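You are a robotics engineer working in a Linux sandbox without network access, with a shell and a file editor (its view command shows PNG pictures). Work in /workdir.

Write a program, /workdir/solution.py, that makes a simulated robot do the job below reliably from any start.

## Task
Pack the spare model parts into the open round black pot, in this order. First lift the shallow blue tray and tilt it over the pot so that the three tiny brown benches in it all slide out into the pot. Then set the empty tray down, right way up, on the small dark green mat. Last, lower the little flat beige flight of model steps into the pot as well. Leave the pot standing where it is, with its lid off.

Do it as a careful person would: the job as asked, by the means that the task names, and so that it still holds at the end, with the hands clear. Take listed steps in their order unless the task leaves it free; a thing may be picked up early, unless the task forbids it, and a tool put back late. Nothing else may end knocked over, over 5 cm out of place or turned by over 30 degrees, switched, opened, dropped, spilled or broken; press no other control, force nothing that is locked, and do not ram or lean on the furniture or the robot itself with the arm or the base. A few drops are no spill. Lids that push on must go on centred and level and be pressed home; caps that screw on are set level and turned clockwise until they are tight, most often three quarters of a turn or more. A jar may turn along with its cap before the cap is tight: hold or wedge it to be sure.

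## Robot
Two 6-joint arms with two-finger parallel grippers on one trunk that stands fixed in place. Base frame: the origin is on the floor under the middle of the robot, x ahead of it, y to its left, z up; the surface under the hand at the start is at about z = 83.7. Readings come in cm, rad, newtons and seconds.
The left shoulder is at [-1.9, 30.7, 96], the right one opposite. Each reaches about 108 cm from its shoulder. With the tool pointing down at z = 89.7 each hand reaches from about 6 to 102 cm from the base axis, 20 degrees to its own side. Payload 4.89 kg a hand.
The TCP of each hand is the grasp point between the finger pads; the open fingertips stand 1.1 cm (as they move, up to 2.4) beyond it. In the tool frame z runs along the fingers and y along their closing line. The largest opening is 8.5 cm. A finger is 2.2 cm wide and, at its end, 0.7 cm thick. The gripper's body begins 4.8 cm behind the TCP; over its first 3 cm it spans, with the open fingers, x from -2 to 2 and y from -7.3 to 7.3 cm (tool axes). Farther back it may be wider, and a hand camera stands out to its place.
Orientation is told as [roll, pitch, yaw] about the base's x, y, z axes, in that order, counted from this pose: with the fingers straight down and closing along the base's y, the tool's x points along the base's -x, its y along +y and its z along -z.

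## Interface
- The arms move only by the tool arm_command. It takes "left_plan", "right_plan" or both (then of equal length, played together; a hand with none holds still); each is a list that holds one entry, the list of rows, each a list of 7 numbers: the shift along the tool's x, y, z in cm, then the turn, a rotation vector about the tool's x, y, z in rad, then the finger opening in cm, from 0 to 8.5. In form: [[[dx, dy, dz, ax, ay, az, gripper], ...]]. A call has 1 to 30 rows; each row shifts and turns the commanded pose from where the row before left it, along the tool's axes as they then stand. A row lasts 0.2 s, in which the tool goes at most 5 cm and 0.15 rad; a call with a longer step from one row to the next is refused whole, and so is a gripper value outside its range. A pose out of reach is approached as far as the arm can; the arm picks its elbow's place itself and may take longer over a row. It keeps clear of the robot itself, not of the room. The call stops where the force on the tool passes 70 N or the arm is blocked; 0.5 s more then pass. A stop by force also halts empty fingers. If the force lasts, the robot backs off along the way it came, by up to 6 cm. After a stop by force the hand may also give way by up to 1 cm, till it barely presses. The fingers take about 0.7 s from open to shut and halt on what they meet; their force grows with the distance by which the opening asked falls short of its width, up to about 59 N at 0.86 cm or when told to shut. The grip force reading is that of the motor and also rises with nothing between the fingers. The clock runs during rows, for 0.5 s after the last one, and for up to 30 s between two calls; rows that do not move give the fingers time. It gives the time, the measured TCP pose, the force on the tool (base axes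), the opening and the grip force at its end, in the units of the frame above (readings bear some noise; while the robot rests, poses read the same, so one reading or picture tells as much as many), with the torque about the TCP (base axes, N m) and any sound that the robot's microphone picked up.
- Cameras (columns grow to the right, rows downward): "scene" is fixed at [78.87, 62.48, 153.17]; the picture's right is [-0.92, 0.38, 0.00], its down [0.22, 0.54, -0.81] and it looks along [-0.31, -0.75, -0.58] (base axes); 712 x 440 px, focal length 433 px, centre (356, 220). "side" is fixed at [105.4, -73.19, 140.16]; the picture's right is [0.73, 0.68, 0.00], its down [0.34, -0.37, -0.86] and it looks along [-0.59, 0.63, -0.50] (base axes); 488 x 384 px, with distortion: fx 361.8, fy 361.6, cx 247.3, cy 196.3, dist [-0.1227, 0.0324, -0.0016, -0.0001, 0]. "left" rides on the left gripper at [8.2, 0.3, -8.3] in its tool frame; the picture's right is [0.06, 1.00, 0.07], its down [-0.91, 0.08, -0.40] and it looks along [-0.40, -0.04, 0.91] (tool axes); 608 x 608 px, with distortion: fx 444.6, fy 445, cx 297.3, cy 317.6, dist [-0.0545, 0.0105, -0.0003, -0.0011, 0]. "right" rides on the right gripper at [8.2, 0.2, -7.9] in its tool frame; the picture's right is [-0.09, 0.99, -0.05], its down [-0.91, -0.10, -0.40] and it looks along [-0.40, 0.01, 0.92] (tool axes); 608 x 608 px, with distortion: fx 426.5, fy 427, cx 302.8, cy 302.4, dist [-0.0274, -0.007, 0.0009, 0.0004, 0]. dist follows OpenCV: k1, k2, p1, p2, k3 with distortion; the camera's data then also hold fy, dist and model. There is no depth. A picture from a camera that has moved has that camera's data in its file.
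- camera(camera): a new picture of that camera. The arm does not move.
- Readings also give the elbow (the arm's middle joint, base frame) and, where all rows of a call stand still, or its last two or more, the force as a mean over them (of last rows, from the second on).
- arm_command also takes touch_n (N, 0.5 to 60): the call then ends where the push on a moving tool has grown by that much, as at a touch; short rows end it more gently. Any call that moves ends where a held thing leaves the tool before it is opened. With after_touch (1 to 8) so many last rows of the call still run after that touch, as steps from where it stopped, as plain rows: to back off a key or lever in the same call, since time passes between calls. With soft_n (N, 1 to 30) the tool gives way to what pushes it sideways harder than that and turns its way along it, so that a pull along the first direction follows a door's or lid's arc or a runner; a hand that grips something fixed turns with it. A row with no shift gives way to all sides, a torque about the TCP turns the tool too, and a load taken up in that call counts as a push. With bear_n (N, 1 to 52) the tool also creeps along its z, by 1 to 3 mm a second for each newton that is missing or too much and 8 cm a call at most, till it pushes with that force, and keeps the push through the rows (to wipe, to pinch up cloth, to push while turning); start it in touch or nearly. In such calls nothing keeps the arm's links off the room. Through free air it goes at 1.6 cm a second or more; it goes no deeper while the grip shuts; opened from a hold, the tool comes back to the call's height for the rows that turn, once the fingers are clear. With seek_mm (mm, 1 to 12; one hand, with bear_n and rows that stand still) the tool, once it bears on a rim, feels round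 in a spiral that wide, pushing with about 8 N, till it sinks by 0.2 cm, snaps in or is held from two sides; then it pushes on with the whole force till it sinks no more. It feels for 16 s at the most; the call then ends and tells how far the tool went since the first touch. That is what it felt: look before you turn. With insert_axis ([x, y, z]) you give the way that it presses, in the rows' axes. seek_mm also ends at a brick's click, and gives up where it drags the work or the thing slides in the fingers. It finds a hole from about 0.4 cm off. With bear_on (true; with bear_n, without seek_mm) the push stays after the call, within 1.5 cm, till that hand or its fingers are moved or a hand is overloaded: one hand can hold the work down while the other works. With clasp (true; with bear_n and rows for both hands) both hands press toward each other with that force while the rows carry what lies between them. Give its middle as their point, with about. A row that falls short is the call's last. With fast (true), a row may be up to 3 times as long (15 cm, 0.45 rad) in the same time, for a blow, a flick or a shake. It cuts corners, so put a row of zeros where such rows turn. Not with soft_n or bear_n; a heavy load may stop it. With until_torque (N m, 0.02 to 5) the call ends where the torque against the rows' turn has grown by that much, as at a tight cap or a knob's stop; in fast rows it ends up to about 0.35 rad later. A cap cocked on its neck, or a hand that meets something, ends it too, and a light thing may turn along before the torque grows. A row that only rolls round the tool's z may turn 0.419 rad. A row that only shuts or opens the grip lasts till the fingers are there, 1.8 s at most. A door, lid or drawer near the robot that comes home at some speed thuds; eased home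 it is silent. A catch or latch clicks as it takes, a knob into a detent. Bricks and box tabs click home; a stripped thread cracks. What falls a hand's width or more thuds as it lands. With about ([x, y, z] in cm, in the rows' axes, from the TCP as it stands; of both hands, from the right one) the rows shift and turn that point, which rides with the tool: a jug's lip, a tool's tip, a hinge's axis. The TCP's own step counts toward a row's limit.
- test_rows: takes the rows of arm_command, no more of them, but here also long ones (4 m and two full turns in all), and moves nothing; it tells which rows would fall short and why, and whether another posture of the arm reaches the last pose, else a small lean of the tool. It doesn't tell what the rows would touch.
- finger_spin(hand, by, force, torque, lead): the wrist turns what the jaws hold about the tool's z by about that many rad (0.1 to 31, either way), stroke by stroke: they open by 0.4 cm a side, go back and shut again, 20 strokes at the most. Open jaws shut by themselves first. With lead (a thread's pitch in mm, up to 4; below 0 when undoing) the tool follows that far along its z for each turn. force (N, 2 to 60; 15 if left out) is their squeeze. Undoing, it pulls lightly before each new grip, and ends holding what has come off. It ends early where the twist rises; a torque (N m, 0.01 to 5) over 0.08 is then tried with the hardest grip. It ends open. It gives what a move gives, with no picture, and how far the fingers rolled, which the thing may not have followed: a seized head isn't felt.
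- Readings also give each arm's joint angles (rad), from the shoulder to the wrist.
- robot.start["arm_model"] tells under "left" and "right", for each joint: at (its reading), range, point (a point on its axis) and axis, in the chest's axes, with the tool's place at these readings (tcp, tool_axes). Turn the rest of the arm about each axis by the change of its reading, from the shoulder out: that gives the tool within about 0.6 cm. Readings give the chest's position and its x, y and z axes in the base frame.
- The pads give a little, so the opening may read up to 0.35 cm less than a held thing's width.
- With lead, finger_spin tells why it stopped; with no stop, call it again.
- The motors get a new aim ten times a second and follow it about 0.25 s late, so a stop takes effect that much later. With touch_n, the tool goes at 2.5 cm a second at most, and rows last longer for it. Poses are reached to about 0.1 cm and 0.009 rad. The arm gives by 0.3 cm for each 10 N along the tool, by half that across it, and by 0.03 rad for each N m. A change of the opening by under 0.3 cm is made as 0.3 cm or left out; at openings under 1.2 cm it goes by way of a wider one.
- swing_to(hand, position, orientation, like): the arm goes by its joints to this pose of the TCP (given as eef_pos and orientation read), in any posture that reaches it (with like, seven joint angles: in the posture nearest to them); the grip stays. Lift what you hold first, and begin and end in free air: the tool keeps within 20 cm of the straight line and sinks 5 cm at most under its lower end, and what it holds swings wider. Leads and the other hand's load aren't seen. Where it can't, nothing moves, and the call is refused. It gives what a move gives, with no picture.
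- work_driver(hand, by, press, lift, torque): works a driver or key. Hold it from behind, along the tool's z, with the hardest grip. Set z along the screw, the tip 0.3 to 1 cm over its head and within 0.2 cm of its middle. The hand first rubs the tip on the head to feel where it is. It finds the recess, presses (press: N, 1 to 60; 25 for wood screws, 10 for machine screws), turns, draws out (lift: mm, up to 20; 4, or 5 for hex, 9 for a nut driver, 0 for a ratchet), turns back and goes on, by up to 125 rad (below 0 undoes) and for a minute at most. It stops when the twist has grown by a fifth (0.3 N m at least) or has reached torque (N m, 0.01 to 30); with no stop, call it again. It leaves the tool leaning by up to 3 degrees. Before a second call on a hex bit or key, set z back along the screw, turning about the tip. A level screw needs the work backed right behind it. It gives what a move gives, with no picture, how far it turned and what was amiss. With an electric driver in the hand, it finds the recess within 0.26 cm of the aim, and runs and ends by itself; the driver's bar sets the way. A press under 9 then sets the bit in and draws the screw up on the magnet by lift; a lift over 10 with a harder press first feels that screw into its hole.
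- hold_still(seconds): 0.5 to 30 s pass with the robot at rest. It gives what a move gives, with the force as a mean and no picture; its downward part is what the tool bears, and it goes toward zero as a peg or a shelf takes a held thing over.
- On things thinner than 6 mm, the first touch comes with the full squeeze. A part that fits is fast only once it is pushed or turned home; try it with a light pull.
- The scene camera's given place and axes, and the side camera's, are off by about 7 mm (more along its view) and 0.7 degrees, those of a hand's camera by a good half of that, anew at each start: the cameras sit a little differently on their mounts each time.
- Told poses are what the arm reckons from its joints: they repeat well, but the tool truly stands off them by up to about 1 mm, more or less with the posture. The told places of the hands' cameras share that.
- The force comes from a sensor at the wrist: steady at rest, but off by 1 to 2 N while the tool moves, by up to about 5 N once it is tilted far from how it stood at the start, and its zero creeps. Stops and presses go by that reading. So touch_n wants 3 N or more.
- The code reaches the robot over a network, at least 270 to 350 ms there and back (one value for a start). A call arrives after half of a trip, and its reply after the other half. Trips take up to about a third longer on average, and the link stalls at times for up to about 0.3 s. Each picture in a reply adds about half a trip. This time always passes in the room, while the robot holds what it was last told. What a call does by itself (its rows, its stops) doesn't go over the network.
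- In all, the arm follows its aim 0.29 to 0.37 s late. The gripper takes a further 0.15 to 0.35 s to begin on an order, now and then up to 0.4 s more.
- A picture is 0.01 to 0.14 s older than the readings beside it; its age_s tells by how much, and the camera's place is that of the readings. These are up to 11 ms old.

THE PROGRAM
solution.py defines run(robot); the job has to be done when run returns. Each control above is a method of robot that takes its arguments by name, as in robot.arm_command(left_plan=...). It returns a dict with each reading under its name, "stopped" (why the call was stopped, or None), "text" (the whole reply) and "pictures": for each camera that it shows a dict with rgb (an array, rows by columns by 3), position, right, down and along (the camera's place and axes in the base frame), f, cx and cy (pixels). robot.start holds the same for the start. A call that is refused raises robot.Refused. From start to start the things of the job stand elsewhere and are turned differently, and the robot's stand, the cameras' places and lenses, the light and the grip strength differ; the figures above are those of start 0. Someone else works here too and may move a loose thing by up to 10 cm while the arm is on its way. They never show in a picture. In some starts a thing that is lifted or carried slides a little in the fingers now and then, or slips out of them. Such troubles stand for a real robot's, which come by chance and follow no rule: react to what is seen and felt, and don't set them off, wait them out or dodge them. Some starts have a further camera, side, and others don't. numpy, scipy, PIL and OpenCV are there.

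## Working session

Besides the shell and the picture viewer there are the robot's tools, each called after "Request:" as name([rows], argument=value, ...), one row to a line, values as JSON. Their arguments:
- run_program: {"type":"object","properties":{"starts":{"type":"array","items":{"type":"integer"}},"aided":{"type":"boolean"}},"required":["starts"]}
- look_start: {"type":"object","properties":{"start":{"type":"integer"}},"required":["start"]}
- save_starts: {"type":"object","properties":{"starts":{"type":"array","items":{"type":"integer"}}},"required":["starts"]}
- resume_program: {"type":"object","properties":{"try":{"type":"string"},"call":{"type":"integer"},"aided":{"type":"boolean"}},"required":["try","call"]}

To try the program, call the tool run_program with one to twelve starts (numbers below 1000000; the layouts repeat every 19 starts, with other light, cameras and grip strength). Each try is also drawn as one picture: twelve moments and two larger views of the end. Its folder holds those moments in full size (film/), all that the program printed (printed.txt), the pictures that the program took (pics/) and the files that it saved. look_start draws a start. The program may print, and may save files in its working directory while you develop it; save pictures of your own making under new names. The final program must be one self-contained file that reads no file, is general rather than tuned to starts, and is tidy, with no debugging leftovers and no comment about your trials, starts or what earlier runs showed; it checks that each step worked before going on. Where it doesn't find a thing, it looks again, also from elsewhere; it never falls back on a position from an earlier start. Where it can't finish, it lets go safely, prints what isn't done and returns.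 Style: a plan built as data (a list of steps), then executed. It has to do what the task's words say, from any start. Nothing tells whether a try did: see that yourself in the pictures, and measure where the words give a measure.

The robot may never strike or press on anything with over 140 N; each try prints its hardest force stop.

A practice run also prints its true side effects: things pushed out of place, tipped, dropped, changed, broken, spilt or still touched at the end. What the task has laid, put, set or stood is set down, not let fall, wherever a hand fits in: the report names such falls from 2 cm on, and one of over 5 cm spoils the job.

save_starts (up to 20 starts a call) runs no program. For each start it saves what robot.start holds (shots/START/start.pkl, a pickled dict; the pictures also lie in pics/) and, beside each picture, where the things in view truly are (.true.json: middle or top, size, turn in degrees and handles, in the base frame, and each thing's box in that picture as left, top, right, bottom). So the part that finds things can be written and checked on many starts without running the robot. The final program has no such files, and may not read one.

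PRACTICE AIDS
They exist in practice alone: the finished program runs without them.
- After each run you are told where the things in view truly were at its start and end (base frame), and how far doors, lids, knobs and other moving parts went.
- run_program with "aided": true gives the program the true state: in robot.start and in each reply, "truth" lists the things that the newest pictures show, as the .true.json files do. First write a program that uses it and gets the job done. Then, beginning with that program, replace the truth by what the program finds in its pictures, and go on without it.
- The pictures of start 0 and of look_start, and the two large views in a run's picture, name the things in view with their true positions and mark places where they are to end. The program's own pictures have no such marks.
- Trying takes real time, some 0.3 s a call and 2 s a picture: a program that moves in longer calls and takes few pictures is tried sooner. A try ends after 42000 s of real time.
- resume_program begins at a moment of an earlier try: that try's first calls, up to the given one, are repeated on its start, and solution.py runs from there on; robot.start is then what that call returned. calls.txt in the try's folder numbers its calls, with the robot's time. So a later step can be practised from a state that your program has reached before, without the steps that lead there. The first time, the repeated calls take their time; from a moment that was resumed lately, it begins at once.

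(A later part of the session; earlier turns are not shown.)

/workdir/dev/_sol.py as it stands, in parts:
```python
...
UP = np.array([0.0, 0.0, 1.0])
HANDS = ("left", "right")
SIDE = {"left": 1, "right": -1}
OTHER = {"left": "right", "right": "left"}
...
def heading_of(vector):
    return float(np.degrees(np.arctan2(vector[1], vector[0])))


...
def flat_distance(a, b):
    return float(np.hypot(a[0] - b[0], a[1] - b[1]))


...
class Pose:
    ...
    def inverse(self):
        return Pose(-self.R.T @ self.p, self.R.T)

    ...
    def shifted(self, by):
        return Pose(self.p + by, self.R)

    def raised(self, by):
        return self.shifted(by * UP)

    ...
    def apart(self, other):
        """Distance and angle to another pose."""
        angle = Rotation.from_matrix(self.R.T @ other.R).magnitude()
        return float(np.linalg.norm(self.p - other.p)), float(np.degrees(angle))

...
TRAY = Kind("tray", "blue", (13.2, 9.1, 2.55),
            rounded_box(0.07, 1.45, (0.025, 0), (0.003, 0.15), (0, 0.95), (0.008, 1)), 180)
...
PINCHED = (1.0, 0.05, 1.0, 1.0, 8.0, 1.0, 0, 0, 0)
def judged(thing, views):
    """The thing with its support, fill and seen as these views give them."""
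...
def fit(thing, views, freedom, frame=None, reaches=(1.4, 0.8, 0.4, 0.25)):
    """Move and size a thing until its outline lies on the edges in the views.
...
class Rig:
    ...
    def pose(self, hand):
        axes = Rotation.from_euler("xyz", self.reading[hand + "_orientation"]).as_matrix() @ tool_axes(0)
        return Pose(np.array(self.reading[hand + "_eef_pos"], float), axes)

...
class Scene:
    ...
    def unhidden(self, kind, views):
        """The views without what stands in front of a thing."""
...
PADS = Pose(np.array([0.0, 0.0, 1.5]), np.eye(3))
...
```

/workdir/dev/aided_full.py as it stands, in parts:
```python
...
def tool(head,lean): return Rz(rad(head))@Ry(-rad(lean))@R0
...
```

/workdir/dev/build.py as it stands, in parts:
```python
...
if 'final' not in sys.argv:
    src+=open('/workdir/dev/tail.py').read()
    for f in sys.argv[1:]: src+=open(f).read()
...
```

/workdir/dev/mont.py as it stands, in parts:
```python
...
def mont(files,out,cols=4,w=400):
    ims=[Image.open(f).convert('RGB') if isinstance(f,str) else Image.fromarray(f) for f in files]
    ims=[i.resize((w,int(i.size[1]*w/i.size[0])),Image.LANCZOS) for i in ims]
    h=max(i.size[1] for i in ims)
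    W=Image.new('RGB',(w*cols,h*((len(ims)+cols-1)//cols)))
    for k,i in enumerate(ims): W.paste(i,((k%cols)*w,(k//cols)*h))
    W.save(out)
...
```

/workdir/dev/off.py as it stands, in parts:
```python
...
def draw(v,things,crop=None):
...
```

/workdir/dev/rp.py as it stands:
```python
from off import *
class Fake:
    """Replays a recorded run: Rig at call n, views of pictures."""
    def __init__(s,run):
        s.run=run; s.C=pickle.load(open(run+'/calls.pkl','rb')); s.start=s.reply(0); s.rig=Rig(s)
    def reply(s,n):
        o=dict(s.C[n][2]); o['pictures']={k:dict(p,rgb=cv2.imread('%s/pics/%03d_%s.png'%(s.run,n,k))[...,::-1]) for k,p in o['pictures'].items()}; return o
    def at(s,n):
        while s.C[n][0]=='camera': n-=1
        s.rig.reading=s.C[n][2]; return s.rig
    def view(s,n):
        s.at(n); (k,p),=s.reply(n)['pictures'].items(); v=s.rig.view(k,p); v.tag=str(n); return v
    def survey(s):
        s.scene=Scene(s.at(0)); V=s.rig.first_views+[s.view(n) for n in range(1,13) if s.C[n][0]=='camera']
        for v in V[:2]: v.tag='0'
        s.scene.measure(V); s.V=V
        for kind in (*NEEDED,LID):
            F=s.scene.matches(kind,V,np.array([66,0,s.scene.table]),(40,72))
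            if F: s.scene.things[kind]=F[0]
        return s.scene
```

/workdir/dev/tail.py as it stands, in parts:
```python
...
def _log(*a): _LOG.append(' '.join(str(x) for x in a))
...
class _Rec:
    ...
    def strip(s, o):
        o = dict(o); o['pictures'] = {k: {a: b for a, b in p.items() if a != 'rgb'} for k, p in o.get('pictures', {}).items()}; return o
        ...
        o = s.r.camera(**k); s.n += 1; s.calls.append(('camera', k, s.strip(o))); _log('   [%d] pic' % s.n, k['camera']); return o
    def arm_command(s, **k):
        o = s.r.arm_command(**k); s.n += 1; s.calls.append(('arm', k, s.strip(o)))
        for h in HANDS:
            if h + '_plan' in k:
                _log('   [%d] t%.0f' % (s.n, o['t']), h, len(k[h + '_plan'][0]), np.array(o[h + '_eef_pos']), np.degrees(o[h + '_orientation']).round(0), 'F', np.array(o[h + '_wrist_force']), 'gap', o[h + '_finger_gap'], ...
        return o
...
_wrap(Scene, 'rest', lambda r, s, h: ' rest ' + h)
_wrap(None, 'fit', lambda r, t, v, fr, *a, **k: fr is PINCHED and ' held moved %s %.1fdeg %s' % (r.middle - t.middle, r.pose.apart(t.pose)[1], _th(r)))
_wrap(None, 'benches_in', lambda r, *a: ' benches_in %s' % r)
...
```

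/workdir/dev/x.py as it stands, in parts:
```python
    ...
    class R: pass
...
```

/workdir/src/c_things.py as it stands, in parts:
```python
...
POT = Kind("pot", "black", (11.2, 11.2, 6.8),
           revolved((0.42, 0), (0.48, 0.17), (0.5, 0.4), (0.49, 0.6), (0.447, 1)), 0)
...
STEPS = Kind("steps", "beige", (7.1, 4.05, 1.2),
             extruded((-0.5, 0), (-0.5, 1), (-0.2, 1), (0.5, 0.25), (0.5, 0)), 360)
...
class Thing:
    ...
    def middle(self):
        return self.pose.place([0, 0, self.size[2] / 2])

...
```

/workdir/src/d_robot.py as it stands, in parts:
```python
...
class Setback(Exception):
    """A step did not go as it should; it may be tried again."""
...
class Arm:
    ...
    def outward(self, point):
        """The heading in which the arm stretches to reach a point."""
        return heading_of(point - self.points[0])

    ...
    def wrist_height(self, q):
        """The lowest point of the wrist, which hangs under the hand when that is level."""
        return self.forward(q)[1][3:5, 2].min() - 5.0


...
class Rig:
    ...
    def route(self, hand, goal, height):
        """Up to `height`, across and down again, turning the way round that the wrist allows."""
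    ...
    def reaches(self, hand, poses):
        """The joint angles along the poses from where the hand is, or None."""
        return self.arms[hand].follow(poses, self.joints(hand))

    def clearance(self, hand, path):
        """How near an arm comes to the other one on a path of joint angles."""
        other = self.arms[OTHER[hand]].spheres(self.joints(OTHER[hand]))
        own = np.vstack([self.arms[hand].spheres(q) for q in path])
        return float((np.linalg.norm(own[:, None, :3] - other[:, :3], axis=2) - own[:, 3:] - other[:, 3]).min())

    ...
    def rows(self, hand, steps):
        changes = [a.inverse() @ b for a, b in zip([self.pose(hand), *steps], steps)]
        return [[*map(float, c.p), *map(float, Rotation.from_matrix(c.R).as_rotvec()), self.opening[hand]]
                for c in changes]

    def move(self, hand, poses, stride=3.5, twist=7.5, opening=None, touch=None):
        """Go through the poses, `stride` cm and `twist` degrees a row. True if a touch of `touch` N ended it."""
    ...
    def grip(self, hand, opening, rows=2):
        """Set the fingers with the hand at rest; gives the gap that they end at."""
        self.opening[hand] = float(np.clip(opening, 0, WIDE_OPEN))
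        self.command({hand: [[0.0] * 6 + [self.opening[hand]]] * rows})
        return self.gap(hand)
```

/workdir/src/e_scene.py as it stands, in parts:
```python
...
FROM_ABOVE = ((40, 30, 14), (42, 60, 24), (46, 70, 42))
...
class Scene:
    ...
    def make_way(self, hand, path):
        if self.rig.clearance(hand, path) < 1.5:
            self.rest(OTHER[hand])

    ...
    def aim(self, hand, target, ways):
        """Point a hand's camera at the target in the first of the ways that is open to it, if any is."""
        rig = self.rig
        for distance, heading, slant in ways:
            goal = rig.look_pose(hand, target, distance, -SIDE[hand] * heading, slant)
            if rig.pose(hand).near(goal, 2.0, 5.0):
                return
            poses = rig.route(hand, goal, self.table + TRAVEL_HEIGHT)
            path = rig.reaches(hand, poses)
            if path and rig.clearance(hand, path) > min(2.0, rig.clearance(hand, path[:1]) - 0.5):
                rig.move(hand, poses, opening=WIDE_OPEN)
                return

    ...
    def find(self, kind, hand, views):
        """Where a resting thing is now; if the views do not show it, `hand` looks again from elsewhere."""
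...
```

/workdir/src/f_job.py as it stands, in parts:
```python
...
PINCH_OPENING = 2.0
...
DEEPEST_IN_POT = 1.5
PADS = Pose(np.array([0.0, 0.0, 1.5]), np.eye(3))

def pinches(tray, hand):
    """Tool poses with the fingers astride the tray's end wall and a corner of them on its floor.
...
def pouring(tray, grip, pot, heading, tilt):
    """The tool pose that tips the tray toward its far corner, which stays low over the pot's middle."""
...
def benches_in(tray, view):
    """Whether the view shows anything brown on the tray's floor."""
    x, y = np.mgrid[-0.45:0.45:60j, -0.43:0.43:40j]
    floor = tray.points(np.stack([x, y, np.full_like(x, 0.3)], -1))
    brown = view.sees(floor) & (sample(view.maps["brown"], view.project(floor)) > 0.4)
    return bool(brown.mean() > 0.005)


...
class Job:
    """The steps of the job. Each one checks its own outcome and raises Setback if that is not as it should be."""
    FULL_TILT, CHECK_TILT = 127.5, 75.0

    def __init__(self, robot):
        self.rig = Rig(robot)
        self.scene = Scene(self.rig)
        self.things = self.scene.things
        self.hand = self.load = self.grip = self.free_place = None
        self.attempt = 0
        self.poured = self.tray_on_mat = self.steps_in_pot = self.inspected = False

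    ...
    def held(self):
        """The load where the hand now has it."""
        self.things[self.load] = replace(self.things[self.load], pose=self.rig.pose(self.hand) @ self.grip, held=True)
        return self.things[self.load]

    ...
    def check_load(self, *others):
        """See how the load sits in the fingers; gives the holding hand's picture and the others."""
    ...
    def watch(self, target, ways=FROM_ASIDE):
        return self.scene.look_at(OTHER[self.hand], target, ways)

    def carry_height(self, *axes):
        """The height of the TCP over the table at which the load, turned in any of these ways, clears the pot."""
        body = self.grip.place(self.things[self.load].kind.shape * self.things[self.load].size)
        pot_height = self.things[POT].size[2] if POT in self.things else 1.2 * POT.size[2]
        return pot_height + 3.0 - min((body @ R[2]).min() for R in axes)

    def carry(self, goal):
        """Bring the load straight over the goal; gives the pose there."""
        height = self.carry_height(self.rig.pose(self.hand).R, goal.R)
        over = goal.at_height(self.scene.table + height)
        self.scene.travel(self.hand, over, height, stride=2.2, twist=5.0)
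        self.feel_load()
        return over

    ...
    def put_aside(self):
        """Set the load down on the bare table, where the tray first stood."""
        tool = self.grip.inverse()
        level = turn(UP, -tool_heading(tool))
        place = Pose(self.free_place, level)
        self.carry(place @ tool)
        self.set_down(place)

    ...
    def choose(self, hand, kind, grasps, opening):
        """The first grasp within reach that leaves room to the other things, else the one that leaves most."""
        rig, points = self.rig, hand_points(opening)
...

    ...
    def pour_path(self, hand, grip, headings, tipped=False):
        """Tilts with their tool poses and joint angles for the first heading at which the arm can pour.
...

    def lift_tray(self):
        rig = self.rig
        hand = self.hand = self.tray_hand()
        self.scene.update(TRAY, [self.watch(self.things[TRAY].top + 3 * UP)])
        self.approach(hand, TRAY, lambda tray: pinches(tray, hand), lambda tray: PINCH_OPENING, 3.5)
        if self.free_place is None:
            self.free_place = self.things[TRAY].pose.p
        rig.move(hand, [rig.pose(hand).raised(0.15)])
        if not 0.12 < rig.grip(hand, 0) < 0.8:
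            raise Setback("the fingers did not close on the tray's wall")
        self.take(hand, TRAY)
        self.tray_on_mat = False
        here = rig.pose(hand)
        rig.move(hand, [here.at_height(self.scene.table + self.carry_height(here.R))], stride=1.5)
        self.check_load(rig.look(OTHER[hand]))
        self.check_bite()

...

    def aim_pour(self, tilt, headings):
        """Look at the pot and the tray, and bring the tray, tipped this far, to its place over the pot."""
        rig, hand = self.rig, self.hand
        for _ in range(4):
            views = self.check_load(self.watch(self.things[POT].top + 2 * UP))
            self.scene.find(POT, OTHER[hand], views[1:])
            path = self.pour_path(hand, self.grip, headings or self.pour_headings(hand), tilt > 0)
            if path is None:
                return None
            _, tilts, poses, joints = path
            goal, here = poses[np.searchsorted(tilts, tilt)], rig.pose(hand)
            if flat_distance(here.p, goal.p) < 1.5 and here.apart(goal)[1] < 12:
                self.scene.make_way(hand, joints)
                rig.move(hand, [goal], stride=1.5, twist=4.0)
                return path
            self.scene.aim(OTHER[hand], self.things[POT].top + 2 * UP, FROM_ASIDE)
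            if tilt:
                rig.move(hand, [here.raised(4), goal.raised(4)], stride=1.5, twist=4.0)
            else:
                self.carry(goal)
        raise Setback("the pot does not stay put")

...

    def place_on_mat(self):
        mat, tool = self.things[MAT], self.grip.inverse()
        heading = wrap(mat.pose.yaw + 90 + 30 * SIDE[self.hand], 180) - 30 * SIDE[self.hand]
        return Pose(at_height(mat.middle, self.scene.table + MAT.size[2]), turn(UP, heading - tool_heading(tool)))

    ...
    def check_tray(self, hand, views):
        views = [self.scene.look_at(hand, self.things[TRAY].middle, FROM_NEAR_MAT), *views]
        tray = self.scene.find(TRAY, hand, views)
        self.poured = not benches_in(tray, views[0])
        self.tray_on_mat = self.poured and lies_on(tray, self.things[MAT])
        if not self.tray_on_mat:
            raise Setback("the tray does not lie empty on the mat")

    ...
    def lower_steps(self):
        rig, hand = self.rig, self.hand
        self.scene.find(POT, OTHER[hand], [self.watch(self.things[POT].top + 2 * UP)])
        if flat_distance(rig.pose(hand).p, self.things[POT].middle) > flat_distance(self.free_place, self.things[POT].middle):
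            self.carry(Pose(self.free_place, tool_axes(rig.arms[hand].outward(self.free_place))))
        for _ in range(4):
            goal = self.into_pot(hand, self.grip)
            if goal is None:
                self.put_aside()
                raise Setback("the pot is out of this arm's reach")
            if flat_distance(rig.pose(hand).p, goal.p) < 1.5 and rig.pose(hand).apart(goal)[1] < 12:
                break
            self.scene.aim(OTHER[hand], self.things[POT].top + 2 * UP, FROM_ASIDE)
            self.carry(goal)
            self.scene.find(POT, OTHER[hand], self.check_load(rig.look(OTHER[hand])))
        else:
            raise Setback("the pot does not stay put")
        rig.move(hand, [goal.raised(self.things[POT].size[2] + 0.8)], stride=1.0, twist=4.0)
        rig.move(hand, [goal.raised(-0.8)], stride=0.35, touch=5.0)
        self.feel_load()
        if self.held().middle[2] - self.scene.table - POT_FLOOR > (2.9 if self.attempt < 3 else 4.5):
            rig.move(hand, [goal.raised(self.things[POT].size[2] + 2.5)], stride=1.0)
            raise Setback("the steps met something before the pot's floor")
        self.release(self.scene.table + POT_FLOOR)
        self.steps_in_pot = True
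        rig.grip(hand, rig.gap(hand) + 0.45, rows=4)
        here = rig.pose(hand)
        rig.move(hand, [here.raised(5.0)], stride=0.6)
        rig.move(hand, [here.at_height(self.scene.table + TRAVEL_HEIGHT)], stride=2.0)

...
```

View /workdir/dev/m.png

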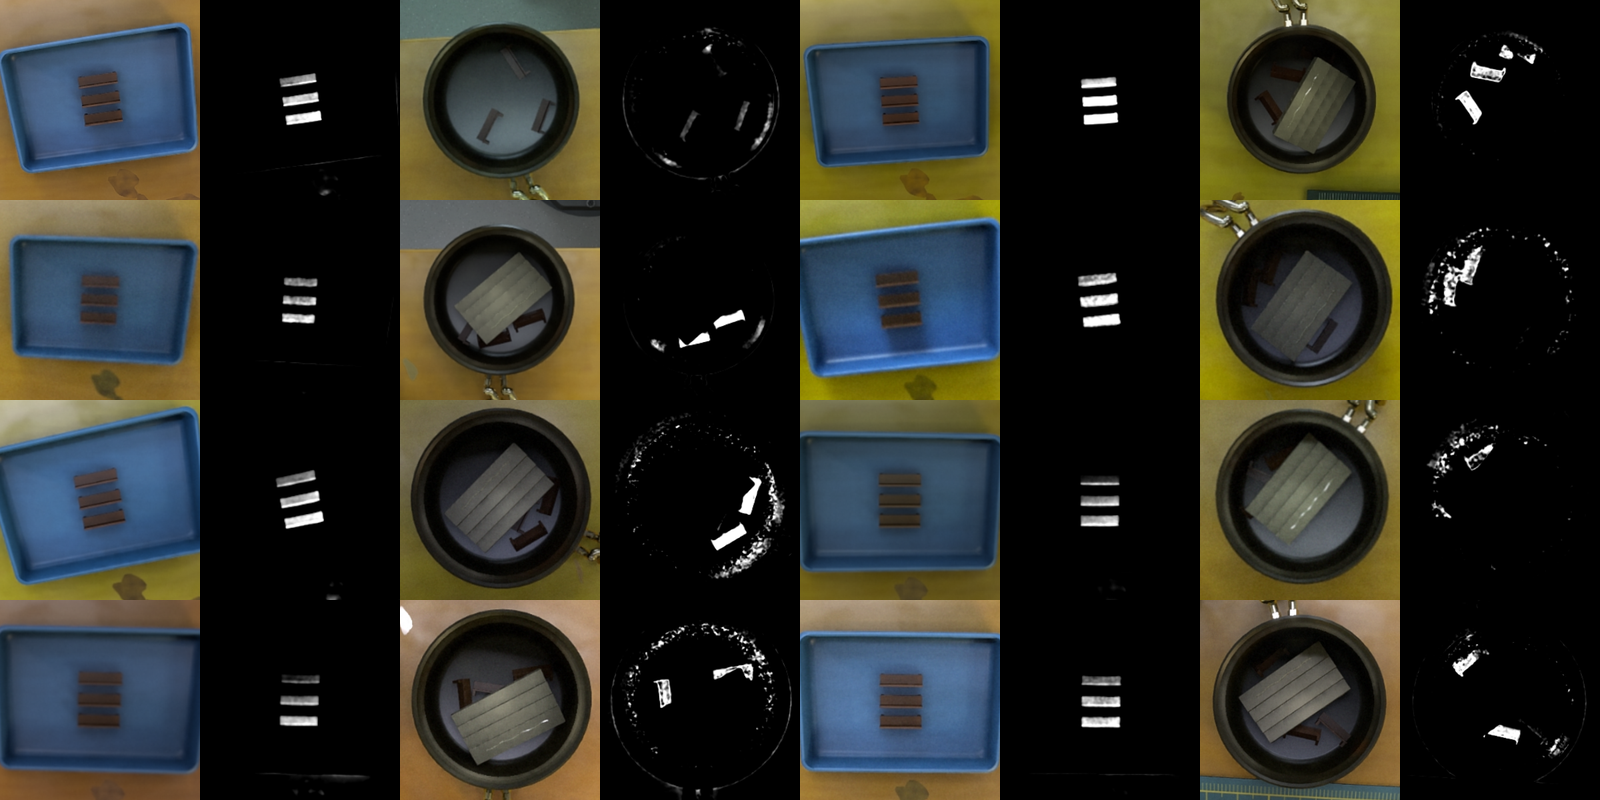

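```bash
cd /workdir/dev && python3 - <<'EOF'
s=open('rp.py').read()
s=s.replace("s.start=s.reply(0);","s.files=dict(zip([n for n,c in enumerate(s.C) if c[0]=='camera'],[f for f in sorted(glob.glob(run+'/pics/*.png')) if '/000_' not in f])); s.start=s.reply(0);")
s=s.replace("'%s/pics/%03d_%s.png'%(s.run,n,k)","s.files.get(n,'%s/pics/000_%s.png'%(s.run,k))")
s=s.replace("for n in range(1,13) if s.C[n][0]=='camera']","for n in list(s.files)[:8]]")
s+='''
def show(ims,cols=4,w=380): mont(ims,'/workdir/dev/m.png',cols,w)
'''
open('rp.py','w').write(s)
EOF
python3 - <<'EOF'
from rp import *
f=Fake('/workdir/runs/006_start0'); sc=f.survey()
tray=sc.things[TRAY]; grip=f.at(22).pose('left').inverse()@tray.pose
ims=[]
for ns in ((35,36),(43,44),(47,48)):
    vs=[f.view(n) for n in ns]; tool=f.rig.pose('left')
    sc.things[TRAY]=t0=replace(tray,pose=tool@grip,held=True); vs=sc.unhidden(TRAY,vs); t=fit(t0,vs,PINCHED,tool@PADS); print(t.middle-t0.middle,t.support,judged(t0,vs).support)
    ims+=[draw(v,[t]) for v in vs]
for n in (53,55,62,71,72,80): ims.append(draw(f.view(n),[]))
show(ims)
EOF
```

```text
[-0.18  0.07  0.43] 0.7261904761904762 0.632183908045977
[-0.06 -0.01  0.11] 0.970873786407767 0.7864077669902912
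[ 0.1  -0.07  0.07] 1.0 0.8037383177570093
```

View /workdir/dev/m.png

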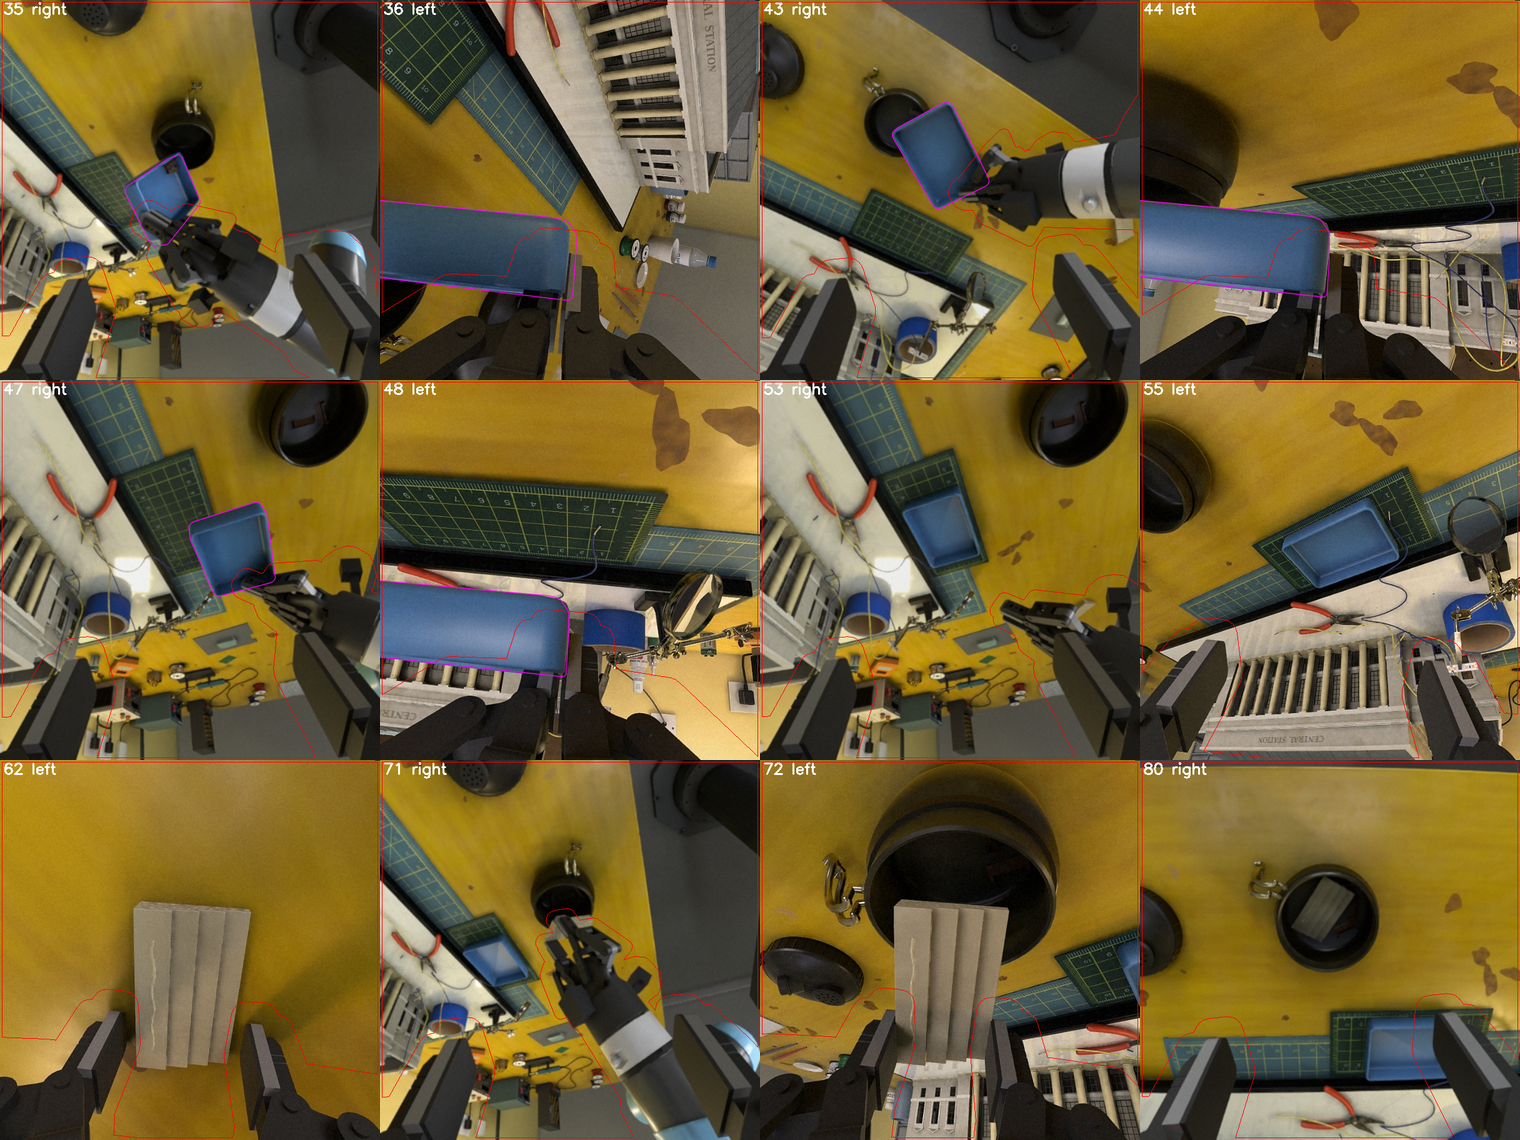

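```bash
cd /workdir && sed -i 's/^PINCHED = .*/PINCHED = (1.0, 0, 1.0, 0, 8.0, 0, 0, 0, 0)/' src/c_things.py && cd dev && python3 t_track.py | grep held; cat ../src/f_job.py | sed -n '/# ---- the tray/,/def place_on_mat/p' | head -5
```

```text
held lifted    mean [-0.01 -0.04  0.01  0.06  0.31  0.    0.  ] max [0.1  0.14 0.12 1.05 0.71 0.   0.  ] min [0.95 0.97 0.53]
held tilt65    mean [-0.06  0.02  0.    0.   -0.58  0.    0.  ] max [0.2  0.26 0.29 0.   3.43 0.   0.  ] min [0.63 0.79 0.82]
held mat       mean [-0.01 -0.04  0.02  0.21  0.18  0.    0.  ] max [0.15 0.15 0.12 0.73 1.11 0.   0.  ] min [0.78 0.95 0.8 ]
held stepsheld mean [-0.09 -0.14 -0.1  -0.13  3.51  0.    0.  ] max [ 0.38  0.36  0.71  1.13 18.71  0.    0.  ] min [0.63 0.91 0.65]
held overpot   mean [-0.14 -0.07 -0.05 -0.06  3.83  0.    0.  ] max [ 0.3   0.56  0.39  1.48 15.53  0.    0.  ] min [0.48 0.86 0.64]
    # ---- the tray

    def pour_path(self, hand, grip, headings, tipped=False):
        """Tilts with their tool poses and joint angles for the first heading at which the arm can pour.
```

```bash
cd /workdir && python3 - <<'EOF'
p='/workdir/src/c_things.py'; s=open(p).read()
s=s.replace("PINCHED = (1.0, 0, 1.0, 0, 8.0, 0, 0, 0, 0)","PINCHED = {TRAY: (1, 0, 1, 0, 8, 0, 0, 0, 0), STEPS: (1, 0.05, 1, 1, 8, 1, 0, 0, 0)}")
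open(p,'w').write(s)
p='/workdir/dev/tail.py'; s=open(p).read()
s=s.replace("fr is PINCHED","t.held")
s=s.replace("    def arm_command(s, **k):","""    def test_rows(s, **k):
        o = s.r.test_rows(**k); s.n += 1; s.calls.append(('test', k, s.strip(o)))
        if 'every' not in o['text']: _log('   [%d] test' % s.n, o['text'][:110])
        return o
    def arm_command(s, **k):""")
s=s.replace("if not l.startswith(('left', 'right', 't:', 'chest', 'stopped'))","if not l.startswith(('left_', 'right_', 't:', 'chest', 'stopped', 'left joints', 'right joints'))").replace("(o['stopped'] or '')[-45:]","(o['stopped'] or '')[20:62]")
open(p,'w').write(s)
p='/workdir/dev/rp.py'; s=open(p).read()
s=s.replace("while s.C[n][0]=='camera'","while s.C[n][0] in('camera','test')")
open(p,'w').write(s)
p='/workdir/src/d_robot.py'; s=open(p).read()
s=s.replace('''    def clearance(self, hand, path):''','''    def allows(self, hand, poses):
        """Whether the robot, which keeps clear of itself, would follow the poses as it stands now."""
        try:
            return "fall short" not in self.robot.test_rows(**{hand + "_plan": [self.rows(hand, poses)]})["text"]
        except self.robot.Refused:
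            return False

    def clearance(self, hand, path):''')
open(p,'w').write(s)
p='/workdir/src/e_scene.py'; s=open(p).read()
s=s.replace('''            if path and rig.clearance(hand, path) > min(2.0, rig.clearance(hand, path[:1]) - 0.5):
''','''            clear = path and rig.clearance(hand, path) > min(2.0, rig.clearance(hand, path[:1]) - 0.5)
            if clear and rig.allows(hand, poses):
''')
open(p,'w').write(s)

p='/workdir/src/f_job.py'; s=open(p).read()
old=s[s.index("    def pour_path("):s.index("    def lift_tray(")]
new='''    def pour_paths(self, hand, grip, first=0):
        """The ways of pouring within the arm's reach, as (heading, poses, joint angles) from tilt no. `first` on.

        Where the wrist would come near the table, the tray is held higher by that much.
        """
        rig, arm, table = self.rig, self.rig.arms[hand], self.scene.table
        tray, pot = self.things[TRAY], self.things[POT]
        headings = [arm.outward(pot.middle) + SIDE[hand] * offset for offset in (12, 0, 24, -12, 36, -24)]
        if first:
            headings = [heading_of(rig.pose(hand).R[:, 2])]
        for heading in headings:
            poses = [pouring(tray, grip, pot, heading, tilt) for tilt in TILTS[first:]]
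            lead = [] if first else rig.route(hand, poses[0], table + 12)[:-1]
            joints = rig.reaches(hand, lead + poses)
            if joints:
                lifts = [max(0.0, table + 1.8 - arm.wrist_height(q)) for q in joints[len(lead):]]
                if max(lifts[:-1]) < 3.0:
                    yield lead, [pose.raised(lift) for pose, lift in zip(poses, lifts)], joints

    def tray_hand(self):
        """The hand on the side away from the pot, unless only the other one can do the pouring."""
        tray = self.things[TRAY]
        for hand in sorted(HANDS, key=lambda hand: SIDE[hand] * (self.things[POT].middle[1] - tray.middle[1])):
            grasp = self.choose(hand, TRAY, pinches(tray, hand), PINCH_OPENING)
            if grasp and (self.poured or any(self.pour_paths(hand, grasp.inverse() @ tray.pose))):
                return hand
        raise Setback("neither arm can bring the tray over the pot")

'''
new=new.replace("as (heading, poses, joint angles) from tilt no. `first` on","from TILTS[first] on, as (way there, poses, joint angles)")
s=s.replace(old,new)
old=s[s.index("    def aim_pour("):s.index("    def place_on_mat(")]
new='''    def pour_path(self, first):
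        for lead, poses, joints in self.pour_paths(self.hand, self.grip, first):
            self.scene.make_way(self.hand, joints)
            spare = [] if first else [poses[-1] @ poses[-2].inverse() @ poses[-1]]
            if self.rig.allows(self.hand, lead + poses + spare):
                return poses
        if not first:
            self.put_aside()
        raise Setback("the arm cannot pour from here")

    def aim_pour(self, first):
        """Look at the pot and the tray until the tray, tipped by TILTS[first], is over the pot. Gives the way on."""
        rig, hand = self.rig, self.hand
        for _ in range(4):
            self.scene.find(POT, OTHER[hand], self.check_load(self.watch_pot())[1:])
            poses, here = self.pour_path(first), rig.pose(hand)
            if flat_distance(here.p, poses[0].p) < 1.5 and here.apart(poses[0])[1] < 10:
                return poses
            if first:
                rig.move(hand, [here.raised(4), poses[0].raised(4)], stride=1.5, twist=4.0)
            else:
                self.carry(poses[0])
        raise Setback("the pot does not stay put")

    def level_tray(self):
        """Tip the tray back until it is level, with its low corner staying over the same spot."""
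        here, tray, pot = self.rig.pose(self.hand), self.held(), self.pot_poured_at
        if tray.pose.tilt > 25:
            tilts = [tray.pose.tilt, *TILTS[TILTS < tray.pose.tilt - 4][::-1]]
            poses = [pouring(tray, self.grip, pot, heading_of(here.R[:, 2]), tilt) for tilt in tilts]
            poses = [pose.shifted(here.p - poses[0].p + UP) for pose in poses[1:]]
            self.rig.move(self.hand, poses, stride=2.5, twist=7.0)

    def pour(self):
        rig, hand = self.rig, self.hand
        for first, last in ((0, HALFWAY), (HALFWAY, len(TILTS))):
            poses = self.aim_pour(first)
            self.pot_poured_at = self.things[POT]
            rig.move(hand, poses[:last - first + 1], stride=1.5, twist=3.5)
        if self.attempt > 1:
            rig.move(hand, [poses[-1].raised(1.5), poses[-1]] * 4)
        rig.grip(hand, 0, rows=3)
        self.level_tray()
        views = self.check_load(self.watch(self.held().middle, FROM_ABOVE))
        if benches_in(self.held(), views[1]):
            raise Setback("a bench is still in the tray")
        self.poured = True

'''
s=s.replace(old,new)
s=s.replace("    FULL_TILT, CHECK_TILT = 127.5, 75.0\n","")
s=s.replace("PADS = Pose(","TILTS, HALFWAY = np.arange(0, 128, 7.5), 10\nPADS = Pose(")
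s=s.replace("self.grip = self.free_place = None","self.grip = self.free_place = self.pot_poured_at = None")
s=s.replace('''    def carry_height(''','''    def watch_pot(self):
        return self.watch(self.things[POT].top + 2 * UP)

    def carry_height(''')
s=s.replace("[self.watch(self.things[POT].top + 2 * UP)]","[self.watch_pot()]")
s=s.replace("not benches_in(tray, views[0])","not any(benches_in(tray, view) for view in views)")
open(p,'w').write(s)
EOF
python3 dev/build.py
cat > dev/sum.sh <<'EOF'
#!/bin/bash
# brief summary of runs with given prefix
for r in /workdir/runs/$1_*; do echo "$(basename $r): $(grep -E 'PRINT| test | rest |heard|hardest|reach|update False|Traceback' $r/log.txt | cut -c1-${2:-170} | tr '\n' '|')"; done
EOF
chmod +x dev/sum.sh
```

```text
1441 lines
```

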